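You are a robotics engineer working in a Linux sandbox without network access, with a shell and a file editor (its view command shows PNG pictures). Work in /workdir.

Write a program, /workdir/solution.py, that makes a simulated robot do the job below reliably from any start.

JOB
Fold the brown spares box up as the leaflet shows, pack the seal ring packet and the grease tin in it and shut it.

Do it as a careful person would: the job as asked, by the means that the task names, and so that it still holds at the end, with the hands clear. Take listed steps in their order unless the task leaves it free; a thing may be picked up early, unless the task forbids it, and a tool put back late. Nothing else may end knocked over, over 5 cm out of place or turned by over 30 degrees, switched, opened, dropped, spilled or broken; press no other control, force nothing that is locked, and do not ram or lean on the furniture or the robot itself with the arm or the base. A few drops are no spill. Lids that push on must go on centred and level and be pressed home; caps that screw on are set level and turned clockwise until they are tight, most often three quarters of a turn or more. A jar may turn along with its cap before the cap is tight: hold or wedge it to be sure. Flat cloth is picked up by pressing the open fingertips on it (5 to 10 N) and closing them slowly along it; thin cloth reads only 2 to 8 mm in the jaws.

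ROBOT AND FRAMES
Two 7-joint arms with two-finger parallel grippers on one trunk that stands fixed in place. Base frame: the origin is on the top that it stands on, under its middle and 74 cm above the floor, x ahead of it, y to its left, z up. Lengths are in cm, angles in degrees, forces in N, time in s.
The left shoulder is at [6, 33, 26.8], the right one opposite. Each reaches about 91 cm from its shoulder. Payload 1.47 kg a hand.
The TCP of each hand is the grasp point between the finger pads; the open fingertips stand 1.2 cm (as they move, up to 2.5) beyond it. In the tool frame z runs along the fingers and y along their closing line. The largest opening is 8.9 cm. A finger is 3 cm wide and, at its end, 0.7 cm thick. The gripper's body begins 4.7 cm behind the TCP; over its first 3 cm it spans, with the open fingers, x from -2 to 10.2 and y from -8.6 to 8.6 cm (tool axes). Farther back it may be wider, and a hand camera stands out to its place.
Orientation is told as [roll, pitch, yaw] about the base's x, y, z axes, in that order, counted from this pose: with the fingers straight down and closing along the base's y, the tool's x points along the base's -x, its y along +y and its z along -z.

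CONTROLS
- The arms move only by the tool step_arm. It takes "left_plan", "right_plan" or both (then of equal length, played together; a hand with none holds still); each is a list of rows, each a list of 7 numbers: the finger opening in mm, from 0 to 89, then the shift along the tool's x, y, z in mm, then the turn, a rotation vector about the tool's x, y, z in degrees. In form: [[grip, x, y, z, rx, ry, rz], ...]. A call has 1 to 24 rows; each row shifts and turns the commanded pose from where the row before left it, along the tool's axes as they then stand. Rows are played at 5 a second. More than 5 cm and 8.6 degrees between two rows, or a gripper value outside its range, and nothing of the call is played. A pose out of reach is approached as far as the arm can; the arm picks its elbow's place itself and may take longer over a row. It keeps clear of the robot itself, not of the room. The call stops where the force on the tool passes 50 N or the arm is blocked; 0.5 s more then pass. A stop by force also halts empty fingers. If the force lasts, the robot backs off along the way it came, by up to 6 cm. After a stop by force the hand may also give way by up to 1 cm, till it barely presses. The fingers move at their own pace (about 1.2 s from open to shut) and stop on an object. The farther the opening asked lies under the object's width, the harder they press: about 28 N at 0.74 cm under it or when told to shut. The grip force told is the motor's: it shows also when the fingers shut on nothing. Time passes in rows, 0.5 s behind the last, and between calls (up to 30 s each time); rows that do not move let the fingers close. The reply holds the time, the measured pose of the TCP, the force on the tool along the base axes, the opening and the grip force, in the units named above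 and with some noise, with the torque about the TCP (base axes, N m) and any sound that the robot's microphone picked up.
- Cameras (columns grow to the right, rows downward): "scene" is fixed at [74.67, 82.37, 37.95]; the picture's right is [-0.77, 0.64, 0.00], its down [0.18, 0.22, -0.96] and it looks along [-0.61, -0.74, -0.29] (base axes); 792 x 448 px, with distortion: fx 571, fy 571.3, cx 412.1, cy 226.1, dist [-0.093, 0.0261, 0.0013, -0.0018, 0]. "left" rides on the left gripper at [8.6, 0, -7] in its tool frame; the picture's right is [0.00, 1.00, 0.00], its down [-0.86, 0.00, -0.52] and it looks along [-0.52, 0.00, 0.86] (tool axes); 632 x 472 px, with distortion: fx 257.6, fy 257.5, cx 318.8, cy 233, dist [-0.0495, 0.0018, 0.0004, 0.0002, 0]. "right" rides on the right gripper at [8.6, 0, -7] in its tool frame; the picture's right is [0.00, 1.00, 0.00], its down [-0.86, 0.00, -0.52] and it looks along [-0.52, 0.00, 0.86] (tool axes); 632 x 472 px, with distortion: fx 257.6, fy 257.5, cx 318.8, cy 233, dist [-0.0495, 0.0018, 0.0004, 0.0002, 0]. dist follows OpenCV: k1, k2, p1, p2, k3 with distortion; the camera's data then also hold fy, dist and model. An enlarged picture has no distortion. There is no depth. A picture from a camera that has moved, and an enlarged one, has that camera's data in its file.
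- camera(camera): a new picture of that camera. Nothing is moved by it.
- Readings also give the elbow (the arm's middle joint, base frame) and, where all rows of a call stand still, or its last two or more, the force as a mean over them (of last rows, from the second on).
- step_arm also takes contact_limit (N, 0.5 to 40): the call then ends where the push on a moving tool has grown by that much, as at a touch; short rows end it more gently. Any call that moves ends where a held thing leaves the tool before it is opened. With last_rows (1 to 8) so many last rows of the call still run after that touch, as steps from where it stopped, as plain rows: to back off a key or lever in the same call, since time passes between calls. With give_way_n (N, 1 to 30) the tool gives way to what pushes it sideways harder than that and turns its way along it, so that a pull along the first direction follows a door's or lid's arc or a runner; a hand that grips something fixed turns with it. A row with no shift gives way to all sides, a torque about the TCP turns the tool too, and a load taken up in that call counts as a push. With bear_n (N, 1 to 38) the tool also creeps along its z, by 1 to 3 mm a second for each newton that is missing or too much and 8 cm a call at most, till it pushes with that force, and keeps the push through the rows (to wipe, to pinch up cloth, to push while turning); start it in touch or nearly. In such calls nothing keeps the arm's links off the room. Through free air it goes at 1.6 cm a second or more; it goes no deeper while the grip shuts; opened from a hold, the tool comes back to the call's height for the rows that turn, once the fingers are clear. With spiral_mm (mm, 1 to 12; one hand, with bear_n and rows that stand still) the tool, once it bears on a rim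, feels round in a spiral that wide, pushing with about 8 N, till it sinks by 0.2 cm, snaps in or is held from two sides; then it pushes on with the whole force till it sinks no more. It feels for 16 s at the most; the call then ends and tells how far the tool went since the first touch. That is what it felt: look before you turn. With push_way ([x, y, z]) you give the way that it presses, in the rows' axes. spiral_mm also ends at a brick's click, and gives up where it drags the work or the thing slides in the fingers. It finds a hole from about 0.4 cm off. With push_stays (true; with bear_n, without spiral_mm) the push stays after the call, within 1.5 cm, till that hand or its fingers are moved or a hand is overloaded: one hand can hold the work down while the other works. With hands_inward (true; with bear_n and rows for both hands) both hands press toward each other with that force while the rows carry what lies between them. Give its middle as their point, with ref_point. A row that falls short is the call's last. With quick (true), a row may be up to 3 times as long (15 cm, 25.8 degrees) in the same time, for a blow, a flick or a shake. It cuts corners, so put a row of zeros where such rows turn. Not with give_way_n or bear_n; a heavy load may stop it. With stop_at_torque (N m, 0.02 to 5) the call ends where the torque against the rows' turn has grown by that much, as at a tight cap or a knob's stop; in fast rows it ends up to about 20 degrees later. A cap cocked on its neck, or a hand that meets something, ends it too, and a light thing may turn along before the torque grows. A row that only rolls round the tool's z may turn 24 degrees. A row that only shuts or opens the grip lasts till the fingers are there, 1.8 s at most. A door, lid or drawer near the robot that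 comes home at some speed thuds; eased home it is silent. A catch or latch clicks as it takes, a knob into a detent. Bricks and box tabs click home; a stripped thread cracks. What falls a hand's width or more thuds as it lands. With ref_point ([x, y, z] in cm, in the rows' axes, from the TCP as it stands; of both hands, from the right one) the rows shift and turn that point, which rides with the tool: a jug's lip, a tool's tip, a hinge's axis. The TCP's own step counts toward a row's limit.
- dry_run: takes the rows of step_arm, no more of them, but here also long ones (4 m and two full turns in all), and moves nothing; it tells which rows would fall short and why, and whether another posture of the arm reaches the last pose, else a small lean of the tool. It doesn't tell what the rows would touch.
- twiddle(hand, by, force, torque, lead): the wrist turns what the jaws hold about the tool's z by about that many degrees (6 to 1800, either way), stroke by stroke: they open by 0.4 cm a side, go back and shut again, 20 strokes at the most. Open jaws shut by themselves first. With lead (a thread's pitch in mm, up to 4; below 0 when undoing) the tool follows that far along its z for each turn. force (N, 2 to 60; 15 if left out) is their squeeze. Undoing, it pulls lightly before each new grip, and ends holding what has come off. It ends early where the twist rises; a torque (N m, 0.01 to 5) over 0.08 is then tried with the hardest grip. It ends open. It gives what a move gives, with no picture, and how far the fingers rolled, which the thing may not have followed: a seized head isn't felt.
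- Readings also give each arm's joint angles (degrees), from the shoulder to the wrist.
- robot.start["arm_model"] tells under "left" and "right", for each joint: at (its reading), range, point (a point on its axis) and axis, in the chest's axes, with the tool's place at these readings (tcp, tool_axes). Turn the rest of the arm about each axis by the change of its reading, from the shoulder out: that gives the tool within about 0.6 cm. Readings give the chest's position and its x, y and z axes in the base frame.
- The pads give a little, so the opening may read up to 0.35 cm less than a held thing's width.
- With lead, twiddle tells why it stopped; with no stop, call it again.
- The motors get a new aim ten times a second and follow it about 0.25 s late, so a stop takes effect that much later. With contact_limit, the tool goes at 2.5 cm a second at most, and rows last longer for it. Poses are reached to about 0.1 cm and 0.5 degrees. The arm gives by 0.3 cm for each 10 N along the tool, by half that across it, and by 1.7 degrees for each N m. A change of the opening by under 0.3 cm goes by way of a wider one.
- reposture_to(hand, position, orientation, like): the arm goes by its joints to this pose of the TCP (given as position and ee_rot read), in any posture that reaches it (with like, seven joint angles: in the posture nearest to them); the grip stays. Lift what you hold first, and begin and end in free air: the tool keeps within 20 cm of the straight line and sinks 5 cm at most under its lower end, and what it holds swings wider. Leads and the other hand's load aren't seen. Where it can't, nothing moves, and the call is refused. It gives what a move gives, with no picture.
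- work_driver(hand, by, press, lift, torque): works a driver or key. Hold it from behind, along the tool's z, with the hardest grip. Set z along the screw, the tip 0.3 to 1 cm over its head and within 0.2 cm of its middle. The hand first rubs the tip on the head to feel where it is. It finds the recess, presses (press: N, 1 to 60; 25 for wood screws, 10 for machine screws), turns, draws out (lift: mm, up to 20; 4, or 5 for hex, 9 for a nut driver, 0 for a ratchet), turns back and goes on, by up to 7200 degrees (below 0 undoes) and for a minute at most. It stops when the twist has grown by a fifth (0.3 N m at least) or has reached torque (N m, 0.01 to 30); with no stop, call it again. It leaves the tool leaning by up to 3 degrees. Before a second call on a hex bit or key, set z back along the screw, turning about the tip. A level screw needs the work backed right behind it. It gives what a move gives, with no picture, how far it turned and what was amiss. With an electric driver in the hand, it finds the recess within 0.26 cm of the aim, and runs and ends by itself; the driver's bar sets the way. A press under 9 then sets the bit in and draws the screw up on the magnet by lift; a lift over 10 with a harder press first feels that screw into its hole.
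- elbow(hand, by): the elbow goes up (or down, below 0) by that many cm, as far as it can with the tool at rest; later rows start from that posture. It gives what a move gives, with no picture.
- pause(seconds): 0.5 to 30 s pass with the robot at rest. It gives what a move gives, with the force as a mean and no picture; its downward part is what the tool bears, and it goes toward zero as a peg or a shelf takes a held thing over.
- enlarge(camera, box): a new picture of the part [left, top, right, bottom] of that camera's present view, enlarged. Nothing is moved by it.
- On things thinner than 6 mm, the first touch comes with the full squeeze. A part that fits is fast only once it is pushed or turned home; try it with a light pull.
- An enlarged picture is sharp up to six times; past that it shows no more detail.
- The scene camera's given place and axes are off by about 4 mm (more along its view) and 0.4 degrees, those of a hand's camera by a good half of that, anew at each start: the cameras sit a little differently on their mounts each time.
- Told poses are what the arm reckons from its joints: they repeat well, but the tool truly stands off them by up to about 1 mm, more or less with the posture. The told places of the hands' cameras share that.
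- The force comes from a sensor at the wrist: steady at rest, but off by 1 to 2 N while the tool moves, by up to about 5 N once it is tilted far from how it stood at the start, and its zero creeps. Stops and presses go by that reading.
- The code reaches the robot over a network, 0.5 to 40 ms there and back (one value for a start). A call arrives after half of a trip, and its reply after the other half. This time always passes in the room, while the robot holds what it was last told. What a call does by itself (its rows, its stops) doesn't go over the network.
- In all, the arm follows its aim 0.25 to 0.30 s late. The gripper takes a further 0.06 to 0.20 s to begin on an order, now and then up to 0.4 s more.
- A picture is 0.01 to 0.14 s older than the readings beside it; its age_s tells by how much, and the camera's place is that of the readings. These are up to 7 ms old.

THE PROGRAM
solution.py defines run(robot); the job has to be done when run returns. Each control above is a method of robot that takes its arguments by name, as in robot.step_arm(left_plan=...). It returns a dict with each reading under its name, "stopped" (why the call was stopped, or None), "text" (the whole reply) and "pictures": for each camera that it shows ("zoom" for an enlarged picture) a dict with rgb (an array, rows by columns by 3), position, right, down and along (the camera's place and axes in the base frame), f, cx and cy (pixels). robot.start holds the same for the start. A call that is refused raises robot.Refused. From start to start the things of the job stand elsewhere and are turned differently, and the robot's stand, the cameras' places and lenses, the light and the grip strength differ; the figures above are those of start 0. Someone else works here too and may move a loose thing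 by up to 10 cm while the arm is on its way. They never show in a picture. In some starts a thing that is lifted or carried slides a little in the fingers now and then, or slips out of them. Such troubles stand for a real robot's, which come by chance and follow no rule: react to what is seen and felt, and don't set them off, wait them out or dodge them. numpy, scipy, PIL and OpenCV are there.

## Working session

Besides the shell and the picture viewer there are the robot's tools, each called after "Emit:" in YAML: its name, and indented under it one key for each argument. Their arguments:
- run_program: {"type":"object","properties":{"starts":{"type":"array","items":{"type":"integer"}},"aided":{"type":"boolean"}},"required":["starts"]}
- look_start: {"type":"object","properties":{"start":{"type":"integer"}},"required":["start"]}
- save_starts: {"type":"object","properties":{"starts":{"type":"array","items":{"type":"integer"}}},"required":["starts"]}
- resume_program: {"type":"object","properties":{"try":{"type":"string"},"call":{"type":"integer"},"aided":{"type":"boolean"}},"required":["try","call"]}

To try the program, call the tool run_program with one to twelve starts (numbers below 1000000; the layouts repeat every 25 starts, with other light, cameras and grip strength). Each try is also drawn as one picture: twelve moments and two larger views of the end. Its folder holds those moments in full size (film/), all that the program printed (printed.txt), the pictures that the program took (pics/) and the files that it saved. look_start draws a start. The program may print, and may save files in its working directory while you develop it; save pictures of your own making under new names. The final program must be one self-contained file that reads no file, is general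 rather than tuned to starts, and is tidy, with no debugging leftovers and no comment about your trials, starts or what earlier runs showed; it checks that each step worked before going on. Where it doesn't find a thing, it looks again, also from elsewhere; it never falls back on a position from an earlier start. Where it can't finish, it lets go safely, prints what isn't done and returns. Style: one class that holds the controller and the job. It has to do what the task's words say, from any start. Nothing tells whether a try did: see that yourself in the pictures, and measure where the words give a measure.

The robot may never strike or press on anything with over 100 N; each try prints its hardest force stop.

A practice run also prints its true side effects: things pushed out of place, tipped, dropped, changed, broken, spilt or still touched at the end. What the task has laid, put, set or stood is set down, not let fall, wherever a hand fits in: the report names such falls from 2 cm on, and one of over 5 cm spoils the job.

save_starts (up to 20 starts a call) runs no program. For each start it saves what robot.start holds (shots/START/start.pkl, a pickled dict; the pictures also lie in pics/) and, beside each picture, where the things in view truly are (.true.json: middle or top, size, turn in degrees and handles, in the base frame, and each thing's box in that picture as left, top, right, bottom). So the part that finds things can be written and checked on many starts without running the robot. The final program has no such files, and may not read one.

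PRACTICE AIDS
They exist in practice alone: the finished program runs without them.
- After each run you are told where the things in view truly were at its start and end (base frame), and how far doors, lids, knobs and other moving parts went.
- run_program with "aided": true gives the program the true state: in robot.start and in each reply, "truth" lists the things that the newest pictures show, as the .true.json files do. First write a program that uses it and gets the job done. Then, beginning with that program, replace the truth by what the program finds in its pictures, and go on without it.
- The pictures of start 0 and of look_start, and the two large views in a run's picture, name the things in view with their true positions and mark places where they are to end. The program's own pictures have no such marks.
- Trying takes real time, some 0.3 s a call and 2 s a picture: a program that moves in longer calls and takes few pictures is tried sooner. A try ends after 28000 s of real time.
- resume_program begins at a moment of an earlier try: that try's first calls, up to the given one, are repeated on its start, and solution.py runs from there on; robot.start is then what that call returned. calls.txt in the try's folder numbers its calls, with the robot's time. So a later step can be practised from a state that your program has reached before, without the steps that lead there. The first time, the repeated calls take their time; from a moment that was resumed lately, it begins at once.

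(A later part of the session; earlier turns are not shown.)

View /tmp/a.png

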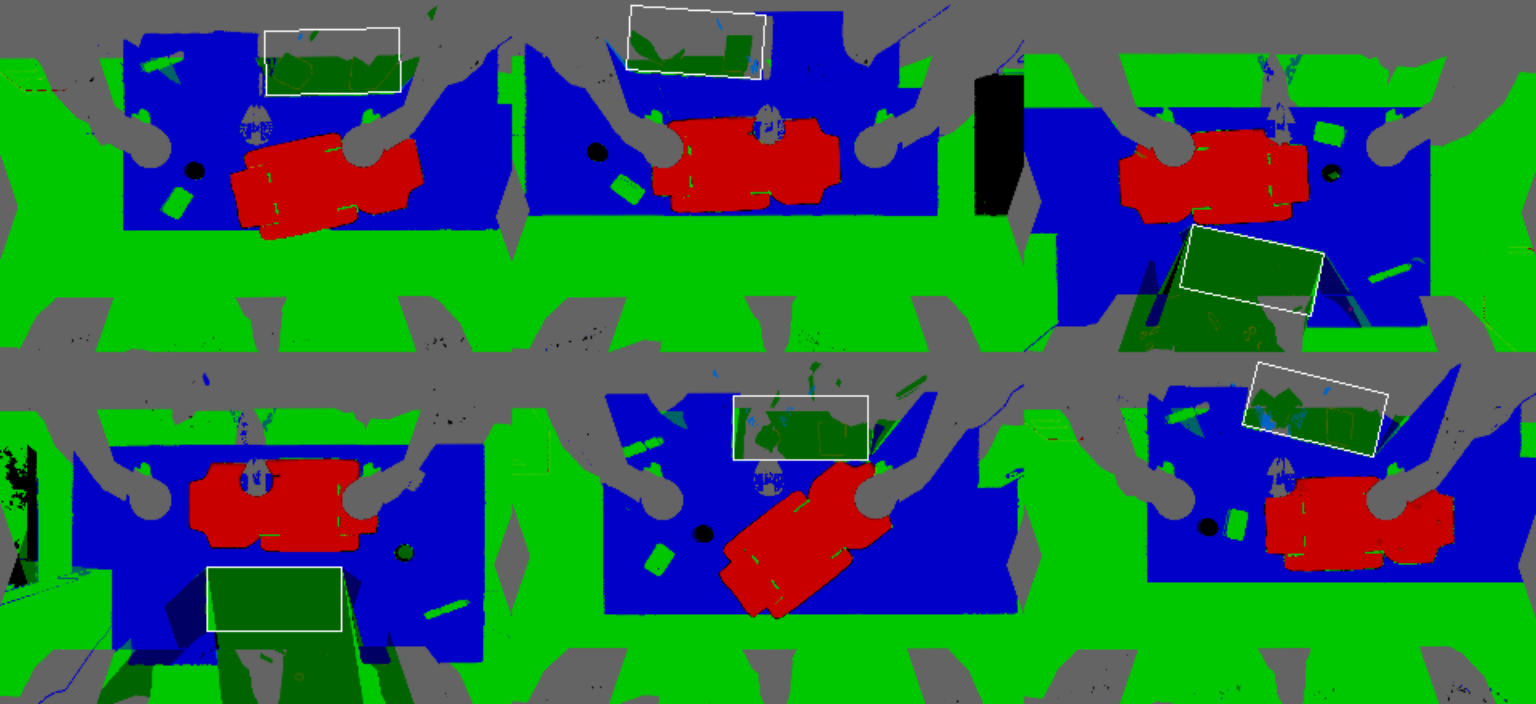

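```bash
cd /workdir; ls -la . src dev; cat src/a_geo.py
```

```text
.:
total 64
drwxr-xr-x  9 agent agent  4096 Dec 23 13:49 .
drwxr-xr-x 22 root  root   4096 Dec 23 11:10 ..
drwxr-xr-x  2 agent agent  4096 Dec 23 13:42 __pycache__
drwxr-xr-x  2 agent agent  4096 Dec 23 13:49 dev
drwxr-xr-x  2 agent agent  4096 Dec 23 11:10 pics
drwxr-xr-x 53 agent agent  4096 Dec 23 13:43 runs
drwxr-xr-x 27 agent agent  4096 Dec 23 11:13 shots
-rw-r--r--  1 agent agent 23062 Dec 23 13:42 solution.py
drwxr-xr-x  2 agent agent  4096 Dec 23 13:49 src
drwxr-xr-x  3 agent agent  4096 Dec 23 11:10 start0

dev:
total 116
drwxr-xr-x 2 agent agent  4096 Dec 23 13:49 .
drwxr-xr-x 9 agent agent  4096 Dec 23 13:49 ..
-rw-r--r-- 1 agent agent  4320 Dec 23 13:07 base.py
-rw-r--r-- 1 agent agent  1146 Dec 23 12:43 cal.py
-rw-r--r-- 1 agent agent  1204 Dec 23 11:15 e1.py
-rw-r--r-- 1 agent agent  1705 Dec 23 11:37 e2.py
-rw-r--r-- 1 agent agent  1086 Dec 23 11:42 e3.py
-rw-r--r-- 1 agent agent  1418 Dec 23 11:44 e4.py
-rw-r--r-- 1 agent agent   742 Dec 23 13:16 e5.py
-rw-r--r-- 1 agent agent   774 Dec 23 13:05 e6.py
-rw-r--r-- 1 agent agent   340 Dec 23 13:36 e7.py
-rw-r--r-- 1 agent agent   351 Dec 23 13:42 e8.py
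-rw-r--r-- 1 agent agent   553 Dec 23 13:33 e9.py
-rw-r--r-- 1 agent agent  9772 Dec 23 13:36 fold.py
-rw-r--r-- 1 agent agent  2245 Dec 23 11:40 kin.py
-rwxr-xr-x 1 agent agent    79 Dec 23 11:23 l
-rw-r--r-- 1 agent agent   131 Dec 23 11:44 mk
-rw-r--r-- 1 agent agent 12017 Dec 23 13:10 mot.py
-rw-r--r-- 1 agent agent  1073 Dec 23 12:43 ov.py
-rw-r--r-- 1 agent agent  4815 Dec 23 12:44 plan.py
-rw-r--r-- 1 agent agent  1559 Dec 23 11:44 start.py
-rw-r--r-- 1 agent agent  2103 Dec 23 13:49 tv.py
-rw-r--r-- 1 agent agent  1573 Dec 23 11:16 vis.py

src:
total 32
drwxr-xr-x 2 agent agent  4096 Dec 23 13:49 .
drwxr-xr-x 9 agent agent  4096 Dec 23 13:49 ..
-rw-r--r-- 1 agent agent 11925 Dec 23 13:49 a_geo.py
-rw-r--r-- 1 agent agent  8942 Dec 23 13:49 e_vis.py
"""Folds the spares box from its flat blank, packs the packet and the tin in it and shuts it.

Lengths are in cm, angles in degrees, forces in N and finger openings in mm. All handwork is written in the box frame:
its origin is the middle of the box's base, u runs across it away from the robot and v toward the lid.
"""
from collections import namedtuple
from functools import partial
from itertools import product
from types import SimpleNamespace

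import cv2
import numpy as np
from scipy import ndimage
from scipy.spatial.transform import Rotation

Pose = namedtuple('Pose', 'p R g')                          # TCP, tool axes, finger opening
Panel = namedtuple('Panel', 'parent out hinge outline')     # the crease lies `hinge` from the origin along `out`
Way = namedtuple('Way', 'style path key', defaults=[None])  # one way to play a role; only equal keys go together
Step = namedtuple('Step', 'label done action')

HANDS = ('left', 'right')
OTHER = {'left': 'right', 'right': 'left'}
X, Y, Z = np.eye(3)
DOWN = np.diag([-1., 1., -1.])

# Balls that cover the right arm at zero readings, from its foot: (link, x, y, z, radius). The left is its mirror image.
LINK_BALLS = np.array([
    (0, 0, 0, 5, 5), (0, 0, 0, 10, 4.8), (0, 0, 0, 15, 4.8), (0, 0, 0, 21, 4.8), (0, 0, 0, 26.8, 6.8), (0, 0, 5, 26.8, 5),
    (1, 0, 10.5, 26.8, 5.3), (1, 0, 10.5, 33, 4.8), (1, 0, 10, 39, 5), (1, 0, 5, 39, 4.5), (1, 0, 0, 39.5, 5),
    (1, 0, 0, 46, 4.5), (2, 0, 0, 51, 6.5), (2, 5.25, 0, 56, 7), (2, 5.25, -4.5, 56, 6.6), (3, 5.25, -9, 56, 7),
    (3, 1.5, -9, 60.5, 6.6), (3, -2.5, -8.5, 65, 6.8), (3, -2.5, -4, 65, 6.3), (3, -2.5, 0, 66, 6.6),
    (3, -2.5, 0, 72, 6.2), (4, -2.5, -1, 77, 4), (4, -2.5, -6, 83, 3.3), (4, -2.5, -6, 90.4, 4),
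    (5, -2.5, 2, 90.4, 4.5), (5, -6, 3, 90.4, 4.2), (5, -10.1, 0, 89, 4.8), (5, -10.1, 0, 95, 4.3),
    (5, -10.1, 0, 100, 4.3)])
# Balls that cover a hand, in its tool frame: (x, y, z, radius, share of the opening that adds to y).
HAND_BALLS = np.array([
    (0, 2.2, -10, 3.6, 0), (0, -2.2, -10, 3.6, 0), (-3.8, 0, -10, 2.8, 0), (9.2, 0, -8, 2.9, 0), (6.5, 0, -12, 2, 0),
    (0, 3.3, -5.5, 2, .4), (0, -3.3, -5.5, 2, -.4), (0, .3, -2, 1.5, .5), (0, -.3, -2, 1.5, -.5),
    (0, 0, .3, 1.2, .5), (0, 0, .3, 1.2, -.5)])
RADII = np.r_[LINK_BALLS[:, 4], HAND_BALLS[:, 3]]
COLUMN, MOVING, UPPER_ARM, WRIST, HAND = slice(5), slice(5, None), slice(12), slice(22, 29), slice(29, None)
# The pole between the arms: (x, y, z, radius).
POLE_BALLS = np.array([(0, 0, 2, 4.9), (5.3, 0, 10, 3), (1.5, 0, 9, 3.5), (-3, 0, 10, 3), (-7, 0, 10, 3.5)]
                      + [(.2 - .268 * z, 0, 11.4 + z, 2.4) for z in range(3, 75, 3)])
FLANGE = 6.3

# Maps of the table: cell size, the place of the first cell, and the place of every cell.
CELL, CORNER = .5, np.array([-40., -80.])
GRID = CORNER + CELL * np.stack(np.mgrid[:220, :320], -1)


def band(v0, v1, half0, half1):
    return np.array([(-half0, v0), (half0, v0), (half1, v1), (-half1, v1)], float)


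def ring(radius, count):
    angles = np.linspace(0, 2 * np.pi, count, endpoint=False)
    return radius * np.c_[np.cos(angles), np.sin(angles)]


def blank_panels():
    """The panels of the flat blank, each after its parent."""
    ear = np.array([(9.43, 9.3), (14.2, 9.3), (14.2, 13.35), (13.2, 15.3), (9.43, 15.3)])
    wall = np.array([(9.15, -9.4), (14.36, -9.4), (14.36, 9.4), (9.15, 9.4)])
    wing = np.array([(8.65, 15.65), (10.65, 16.5), (11.85, 18), (13.1, 20.9), (13.1, 30.8), (8.65, 32.55)])
    panels = {'base': Panel(None, Y, 0, band(-9.65, 9.65, 9.15, 9.15)),
              'front wall': Panel('base', -Y, 9.65, band(-9.65, -14.95, 9.28, 9.28)),
              'wall top': Panel('front wall', -Y, 14.95, band(-14.95, -15.65, 9.28, 8.85)),
              'inner wall': Panel('wall top', -Y, 15.65, band(-15.65, -20.8, 8.85, 8.53)),
              'back wall': Panel('base', Y, 9.65, band(9.65, 15, 9.1, 9.1)),
              'lid': Panel('back wall', Y, 15, band(15, 33.3, 8.68, 8.68)),
              'flap': Panel('lid', Y, 33.3, band(33.3, 37.7, 8.1, 6.95))}
    for side, s in (('far', 1), ('near', -1)):
        panels[f'{side} side'] = Panel('base', s * X, 9.15, wall * (s, 1))
        panels[f'{side} front ear'] = Panel(f'{side} side', -Y, 9.3, ear * (s, -1))
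        panels[f'{side} back ear'] = Panel(f'{side} side', Y, 9.3, ear * (s, 1))
        panels[f'{side} wing'] = Panel('lid', s * X, 8.65, wing * (s, 1))
    return panels


def points_on(outline):
    """The corners of an outline and points 1 cm apart within it."""
    low, high = outline.min(0), outline.max(0)
    inner = [p for p in product(*map(np.arange, low + .1, high)) if cv2.pointPolygonTest(outline.astype('f'), p, 0) > 0]
    return np.r_[outline, inner]


PANELS = blank_panels()
WIDTH = {name: (panel.outline @ panel.out[:2]).max() - panel.hinge for name, panel in PANELS.items()}
SAMPLES = {name: points_on(panel.outline) for name, panel in PANELS.items()}
SIDES, WINGS = ('far side', 'near side'), ('far wing', 'near wing')
EARS = ('far front ear', 'far back ear', 'near back ear', 'near front ear')
FRONT = ('front wall', 'wall top', 'inner wall')
BACK_CREASE = np.array([0, 9.65, .15])
CARD, RIM = .3, 5.5
ITEMS, ITEM_HEIGHT = {'seal ring packet': band(-2.6, 2.6, 4.25, 4.25), 'grease tin': ring(2.55, 16)}, 1.8
LEAFLET, LEAFLET_SLOPE = band(0, 20, 21, 21), 1.33


def cos(degrees):
    return np.cos(np.radians(degrees))


def sin(degrees):
    return np.sin(np.radians(degrees))


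def heading(vector):
    return np.degrees(np.arctan2(vector[1], vector[0]))


def length(vectors):
    return np.linalg.norm(vectors, axis=-1)


def turn(axis, degrees):
    return cv2.Rodrigues(np.radians(degrees) * np.asarray(axis, float))[0]


def at_height(points, z):
    return np.concatenate([points, np.broadcast_to(z, points.shape[:-1])[..., None]], -1)


def slab(outline, height):
    return np.r_[at_height(outline, 0), at_height(outline, height)]


def placed(points, place):
    """Plane points as they lie at a place (x, y, turn), or at each of many places."""
    x, y, angle = np.asarray(place, float).T[..., None]
    u, v = points.T[:2]
    return np.stack([x + u * cos(angle) - v * sin(angle), y + u * sin(angle) + v * cos(angle)], -1)


def panel_frames(angles, tipped):
    """For each panel, the turn and shift from the flat blank to the folded box. Tipped, it lies on its back wall."""
    R = turn(X, -angles['back wall'] * tipped)
    frames = {None: (R, BACK_CREASE - R @ BACK_CREASE)}
    for name, panel in PANELS.items():
        (R, t), crease = frames[panel.parent], panel.out * panel.hinge + Z * CARD / 2
        fold = turn((panel.out[1], -panel.out[0], 0), angles[name])
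        frames[name] = R @ fold, t + R @ (crease - fold @ crease)
    return frames


def tip_length(opening):
    """How far the fingertips stand beyond the TCP."""
    return np.sqrt(30.25 - (opening / 20 - .8935) ** 2) - 3.004


def tool(tips, yaw, lean=(0, 0), opening=0, leading=0 * X):
    """The pose with the fingertips at `tips`, the camera toward `yaw` and the wrist leaning toward +u and +v.

    With `leading`, `tips` is the narrow side of the fingertips that faces that way, not their middle."""
    R = turn(Y, lean[0]) @ turn(-X, lean[1]) @ turn(Z, yaw + 180) @ DOWN
    return Pose(tips - R @ (1.5 * np.sign(R[:, 0] @ leading), 0, tip_length(opening)), R, opening)


def standing(pose):
    """The pose raised so that the lowest corner of the fingertips is where their middle was."""
    return shifted(pose, Z * (1.5 * abs(pose.R[2, 0]) + .65 * abs(pose.R[2, 1])))


def shifted(pose, by):
    return pose._replace(p=pose.p + by)


def swung(pose, degrees):
    """The pose turned about the crease of the back wall, the way the tray tips up."""
    R = turn(X, -degrees)
    return Pose(BACK_CREASE + R @ (pose.p - BACK_CREASE), R @ pose.R, pose.g)


def pusher(name, style, r, z, inward=0):
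    """Shut fingers whose narrow side faces a panel's crease from `r` outside it; style: (place along it, yaw, lean)."""
    (along, yaw, lean), out = style, PANELS[name].out
    across = abs(np.cross(out, Z))
    tips = out * (PANELS[name].hinge + r) + across * along + Z * z
    return tool(tips, heading(out) + yaw, across * lean - out * inward, leading=-out)


def between(a, b, count):
    twist = Rotation.from_matrix(a.R.T @ b.R).as_rotvec(degrees=True)
    return [Pose(a.p + (b.p - a.p) * k, a.R @ turn(twist, k), b.g) for k in np.arange(1, count + 1) / count]


def rows_needed(a, b, shift, degrees):
    angle = np.degrees(np.arccos(np.clip(((a.R * b.R).sum() - 1) / 2, -1, 1)))
    return int(np.ceil(max(1, length(b.p - a.p) / shift, angle / degrees)))


def hand_balls(opening):
    return HAND_BALLS[:, :3] + np.multiply.outer(opening, HAND_BALLS[:, 4] / 10)[..., None] * Y


def gap(a, radii_a, b, radii_b):
    """The least distance between two sets of balls."""
    square = (a * a).sum(-1)[..., :, None] + (b * b).sum(-1)[..., None, :] - 2 * a @ np.swapaxes(b, -1, -2)
    return (np.sqrt(np.maximum(square, 0)) - radii_a[:, None] - radii_b).min((-1, -2))


def cells(points):
    index = np.clip(np.round((points[..., :2] - CORNER) / CELL).astype(int), 0, np.array(GRID.shape[:2]) - 1)
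    return index[..., 0], index[..., 1]


def drawn(shape, outlines):
    """A mask of the convex hulls of outlines, which are given as (column, row)."""
    mask = np.zeros(shape, np.uint8)
    for outline in outlines:
        cv2.fillConvexPoly(mask, cv2.convexHull(np.round(outline * 16).astype(np.int32, order='C')), 1, shift=4)
    return mask


def covered(outlines):
    """The map cells under outlines."""
    return drawn(GRID.shape[:2], [((outline[:, :2] - CORNER) / CELL)[:, ::-1] for outline in outlines]) > 0


def distance_to(occupied):
    return ndimage.distance_transform_edt(~occupied) * CELL


def project(view, points):
    local = (points - view.position) @ view.axes.T - view.mount
    return local[..., :2] / np.maximum(local[..., 2:], 1) * view.focus + view.centre


def silhouette(view, solids):
    return drawn(view.seen.shape, [project(view, solid) for solid in solids])


def from_above(views, kind, z):
    """A map of where `kind` is (above 0) and is not (below 0) seen at the height z."""
    maps = [cv2.remap(view.evidence[kind], project(view, at_height(GRID, z)).astype('f'), None, cv2.INTER_LINEAR)
            for view in views]
    return np.clip(sum(maps), -1, 1)


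def support(views, kind, solids):
    """How many more pixels speak for than against `kind` being where the solids are."""
    masks = [silhouette(view, solids) for view in views]
    return sum(cv2.mean(view.evidence[kind], mask)[0] * cv2.countNonZero(mask) for view, mask in zip(views, masks))


def best_match(evidence, outlines, surround, turns):
    """The share of agreeing cells, and the place, where a map best shows the outlines with nothing in their surround."""
    half, best = int(length(np.concatenate(outlines + surround)).max() / CELL) + 1, (-1, None)
    for angle in turns:
        inner, outer = (drawn((2 * half + 1,) * 2, [placed(o, (0, 0, angle))[:, ::-1] / CELL + half for o in shapes])
                        for shapes in (outlines, outlines + surround))
        score = cv2.filter2D(evidence.astype('f'), -1, (2. * inner - outer) / outer.sum(), borderType=cv2.BORDER_CONSTANT)
        if score.max() > best[0]:
            best = score.max(), np.r_[GRID.reshape(-1, 2)[score.argmax()], angle]
    return best


def climb(score, values, steps, halvings):
    """Raises score(values) by ever smaller steps along one value at a time."""
    best = score(values)
    for scale in .5 ** np.arange(halvings + 1):
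        before = None
        while before != best:
            before = best
            for step, sign in product(np.diag(steps), (scale, -scale)):
                while (tried := score(values + step * sign)) > best:
                    best, values = tried, values + step * sign
    return values
```

```bash
cd /workdir; cat src/e_vis.py; cat dev/tv.py
```

```text
    # ---- Seeing ----

    def picture(self, hand):
        """A hand camera's view: per pixel, the evidence for card, table and each item, and none where the robot is."""
        shot = self.robot.camera(camera=hand)['pictures'][hand]
        view = SimpleNamespace(position=np.array(shot['position']), mount=self.mount[hand],
                               axes=np.array([shot['right'], shot['down'], shot['along']]),
                               focus=np.array([shot['f'], shot.get('fy', shot['f'])]),
                               centre=np.array([shot['cx'], shot['cy']]), seen=np.ones(shot['rgb'].shape[:2], bool))
        log = np.log(cv2.GaussianBlur(shot['rgb'].astype('f'), (0, 0), .8) + 4)
        log -= np.median(log[-6:, 250:380], axis=(0, 1))  # the gripper's white body takes out the colour cast
        lens = np.r_[np.c_[np.diag(view.focus), view.centre], [Z]]
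        red, green, blue = cv2.split(cv2.undistort(log, lens, np.array(shot.get('dist', np.zeros(5)), float)))
        warmth, greenness, window = red - blue, green - (red + blue) / 2, np.ones((7, 7))
        bluish = (abs(warmth + .35) < .15) & (green > -1.2)
        if bluish.mean() > .05:
            warmth -= (np.median(warmth[bluish]) + .33) * .7
        warm, cold = np.minimum(cv2.dilate(warmth, window), .48), cv2.erode(warmth, window)
        card = np.clip((warmth - np.minimum((warm + cold) / 2, .31)) / np.maximum((warm - cold) / 2, .08), -1, 1)
        card[(warm < .34) | (green < -1.6) | (abs(greenness - .07) > .13)] = -1
        table = (abs(warmth + .39) < .2) & (abs(greenness) < .075)
        tin = (greenness > .11) & (warmth < .15)
        view.seen[405:] = False
        view.seen &= silhouette(view, self.robot_discs(view)) == 0
        view.evidence = {'card': card, 'table': table * 2. - 1, 'grease tin': tin * 2. - 1,
                         'seal ring packet': 1 - 2. * (table | tin | (card > 0) | (warm > .34) & (cold < -.2))}
        known = {kind: view.seen | (card > 0) | table | tin for kind in view.evidence}
        for kind, evidence in view.evidence.items():
            view.evidence[kind] = (evidence * known[kind]).astype('f')
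        return self.without_leaflet(view)

    def robot_discs(self, view):
        """The outlines of the robot's balls and feet as a camera sees them."""
        discs = [slab(ring(FLANGE + .5, 16) + self.arm[hand].foot, 1.5) for hand in HANDS]
        for *centre, radius in np.concatenate([POLE_BALLS] + [self.body(hand) for hand in HANDS]):
            ray, radius = centre - view.position, radius + .7
            if length(ray) > radius + 1 and ray @ view.axes[2] > .25 * length(ray):
                across = np.linalg.svd(ray[None])[2][1:]
                discs.append(centre + ring(radius / np.sqrt(1 - (radius / length(ray)) ** 2), 12) @ across)
        return discs

    def without_leaflet(self, view):
        """The view without the evidence that the leaflet's paper and drawings would give for the packet and for card."""
        if self.leaflet is not None:
            board = silhouette(view, [at_height(placed(LEAFLET, self.leaflet), LEAFLET[:, 1] * LEAFLET_SLOPE)]) > 0
            patches, _ = ndimage.label(view.evidence['card'] > 0)
            view.evidence['card'][board & ~np.isin(patches, patches[~board])] = -1
            view.evidence['seal ring packet'][board] = 0
        return view

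    def look(self, yaws=(0, 180), places=(-7, 22), height=29, pitch=15):
        """Brings both hand cameras over the box, or over places along it, and returns their views."""
        out = max(0, 21 - self.place[0])
        self.engage([[Way(yaw, [tool(np.array([out + u - 6.5 * cos(yaw), v, height]), yaw, (-pitch * cos(yaw), 0), 89)])
                      for u in offsets for yaw in yaws] for v, offsets in zip(places, ((-2, 3, 8), (3, 8)))])
        return [self.picture(hand) for hand in HANDS]

    def box_solids(self, place, angles, tipped):
        frames, (axes, origin) = panel_frames(angles, tipped), self.frame(place)
        return [(slab(panel.outline, CARD) @ frames[name][0].T + frames[name][1]) @ axes.T + origin
                for name, panel in PANELS.items()]

    def fit_box(self, views, place, tipped, creases):
        """The place and the angles of the named creases that fit the views best, and how well they do.

        What the views don't show stays as it is expected."""
        start = np.r_[place, [self.angle[name] for name in creases]]
        steps = np.r_[1, 1, 2, np.full(len(creases), 8)]

        def state(values):
            return values[:3], {**self.angle, **dict(zip(creases, np.clip(values[3:], -4, 130)))}, tipped

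        def score(values):
            return support(views, 'card', self.box_solids(*state(values))) - 15 * abs((values - start) / steps).sum()

        values = np.r_[climb(lambda first: score(np.r_[first, start[3:]]), start[:3], steps[:3], 1), start[3:]]
        for index in range(3, len(values)):
            others = [np.r_[values[:index], angle, values[index + 1:]] for angle in range(0, 105, 15)]
            values = max([values] + others, key=score)
        values = climb(score, values, steps, 4)
        return score(values), state(values)

    def agreement(self, views):
        """The share of the box's expected outline that is seen as card, less the share that is seen as something else."""
        solids = self.box_solids(self.place, self.angle, self.tipped)
        inside = np.concatenate([view.evidence['card'][silhouette(view, solids) > 0] for view in views])
        return inside.sum() / (abs(inside).sum() + 300)

    def survey(self):
        """Finds the blank, the table and the leaflet; the blank seen from two sides shows how the cameras sit."""
        for height in (34, 42):
            views = self.look((180,), (-20, 20), height, 35) + self.look((0,), (-20, 20), height)
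            outlines = [panel.outline for panel in PANELS.values()]
            share, place = best_match(from_above(views, 'card', CARD), outlines, [], range(-90, 270, 5))
            if share > .6:
                break
        else:
            raise RuntimeError('no flat box blank is in sight')

        def score(values):
            self.mount['left'][:], self.mount['right'][:] = values[3:6], values[6:]
            solids = self.box_solids(values[:3], self.angle, False)
            return support(views, 'card', solids) - 100 * (values[3:] ** 2).sum()

        values = climb(score, np.r_[place, np.zeros(6)], np.r_[.4, .4, 1, np.full(6, .2)], 3)
        score(values)
        self.place, self.mirror = values[:3], np.sign(cos(values[2]))
        blank = covered(self.box_solids(self.place, self.angle, False))
        bare = from_above(views, 'table', 0)
        table = ndimage.binary_opening(bare > 0, iterations=3)
        patches, _ = ndimage.label(table | ndimage.binary_dilation(blank, iterations=4))
        top = GRID[table & (patches == patches[cells(self.place)])]
        self.table = ((GRID >= top.min(0)) & (GRID <= top.max(0))).all(-1)
        paper = np.where(ndimage.binary_dilation(blank), -1, -bare) * self.table
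        share, place = best_match(paper, [band(0, 3, 21, 21)], [band(-2, 3, 26, 26)], range(0, 360, 2))
        self.leaflet = place if share > .25 else None
        self.bare = table | blank
        self.find_items([self.without_leaflet(view) for view in views])

    def inspect(self):
        """Measures where the box and the items are and how far each crease is folded."""
        creases = [name for name in PANELS if name != 'base' and not (self.locked and name in SIDES + EARS + FRONT[1:])]
        for height in (29, 40):
            views = self.look(height=height)
            states = (False, True) if self.angle['back wall'] > 12 else (False,)
            fits = [self.fit_box(views, self.place, tipped, creases) for tipped in states]
            self.place, self.angle, self.tipped = max(fits, key=lambda fit: fit[0])[1]
            if self.agreement(views) > .75:
                self.locked &= self.angle['front wall'] > 72
                return self.find_items(views)
        raise RuntimeError('the box is not in sight')

    def find_item(self, views, name):
        """The item's place in these views, or None."""
        outline = ITEMS[name]
        turns = range(0, 180, 10) if len(outline) == 4 else [0]
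        evidence = from_above(views, name, ITEM_HEIGHT) * self.table
        share, place = best_match(evidence, [outline], [outline * 1.4], turns)
        if share < .5:
            return None
        return climb(lambda at: support(views, name, [slab(placed(outline, at), ITEM_HEIGHT)]), place, (.4, .4, 4), 3)

    def find_items(self, views):
        for name, before in self.items.items():
            place = self.find_item(views, name)
            gone = before is not None and from_above(views, name, ITEM_HEIGHT)[cells(before)] < 0
            if place is not None or gone:
                self.items[name] = place

import pickle,glob,sys,time
src=open('src/a_geo.py').read()+'''
class BoxPacker:
    def frame(self, place): return turn(Z,place[2])*(self.mirror,1,1), np.r_[place[:2],0]
'''+open('src/e_vis.py').read()
exec(src)
D={}; exec(open('dev/base.py').read()+open('dev/plan.py').read(),D)
np.set_printoptions(precision=2,suppress=True,linewidth=170); ims=[]
for d in sorted(glob.glob('runs/048*')):
    V=pickle.load(open(d+'/views.pkl','rb')); st=pickle.load(open('shots/%s/start.pkl'%d.split('start')[1],'rb'))
    T={x['name']:x for v in V for x in (v['truth'].get('things') if isinstance(v['truth'],dict) else v['truth'])}
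    b=BoxPacker(); A={h:D['Arm'](st,h) for h in HANDS}; b.arm={h:SimpleNamespace(foot=np.array([6,33*m])) for h,m in zip(HANDS,(1,-1))}
    b.mount={h:np.zeros(3) for h in HANDS}; b.leaflet=None; b.angle=dict.fromkeys(PANELS,0); b.mirror=1; b.items=dict.fromkeys(ITEMS); b.tipped=False; it=iter(V); seen=[]
    def look(*a):
        out=[]
        for h in HANDS:
            v=next(it); b.robot=SimpleNamespace(camera=lambda camera:v); b.body=lambda k:np.c_[A[k].balls(v['q'][k],89)[0],RADII]; out.append(b.picture(h))
        seen.extend(out); return out
    b.look=look; t=time.time(); b.survey()
    e=lambda k,p: None if p is None else p-np.r_[T[k]['centre'][:2],T[k]['yaw']] if k in T else ('?',p)
    print(d[9:],'%.1fs'%(time.time()-t),e('brown spares box',b.place),b.mount,[e(k,p) for k,p in b.items.items()],b.leaflet,T.get('leaflet',{}).get('centre'),GRID[b.table].min(0),GRID[b.table].max(0),'%.2f'%b.agreement(seen))
    t=time.time(); s,(p,a,_)=b.fit_box(seen[2:],b.place+(2,-3,4),False,list(PANELS)[1:]); print('   %.1fs'%(time.time()-t),e('brown spares box',p),{k:v for k,v in a.items() if v})
    im=np.dstack([from_above(seen,k,.3)*100+100 for k in ('table','seal ring packet','card')]).astype('u1')
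    if b.leaflet is not None: cv2.polylines(im,[((placed(LEAFLET,b.leaflet)-CORNER)/CELL)[:,::-1].round().astype('i')],True,(255,255,255))
    ims.append(im)
cv2.imwrite('/tmp/a.png',cv2.resize(np.vstack([np.hstack(ims[:3]),np.hstack(ims[3:])]),None,fx=1.6,fy=1.6))
```

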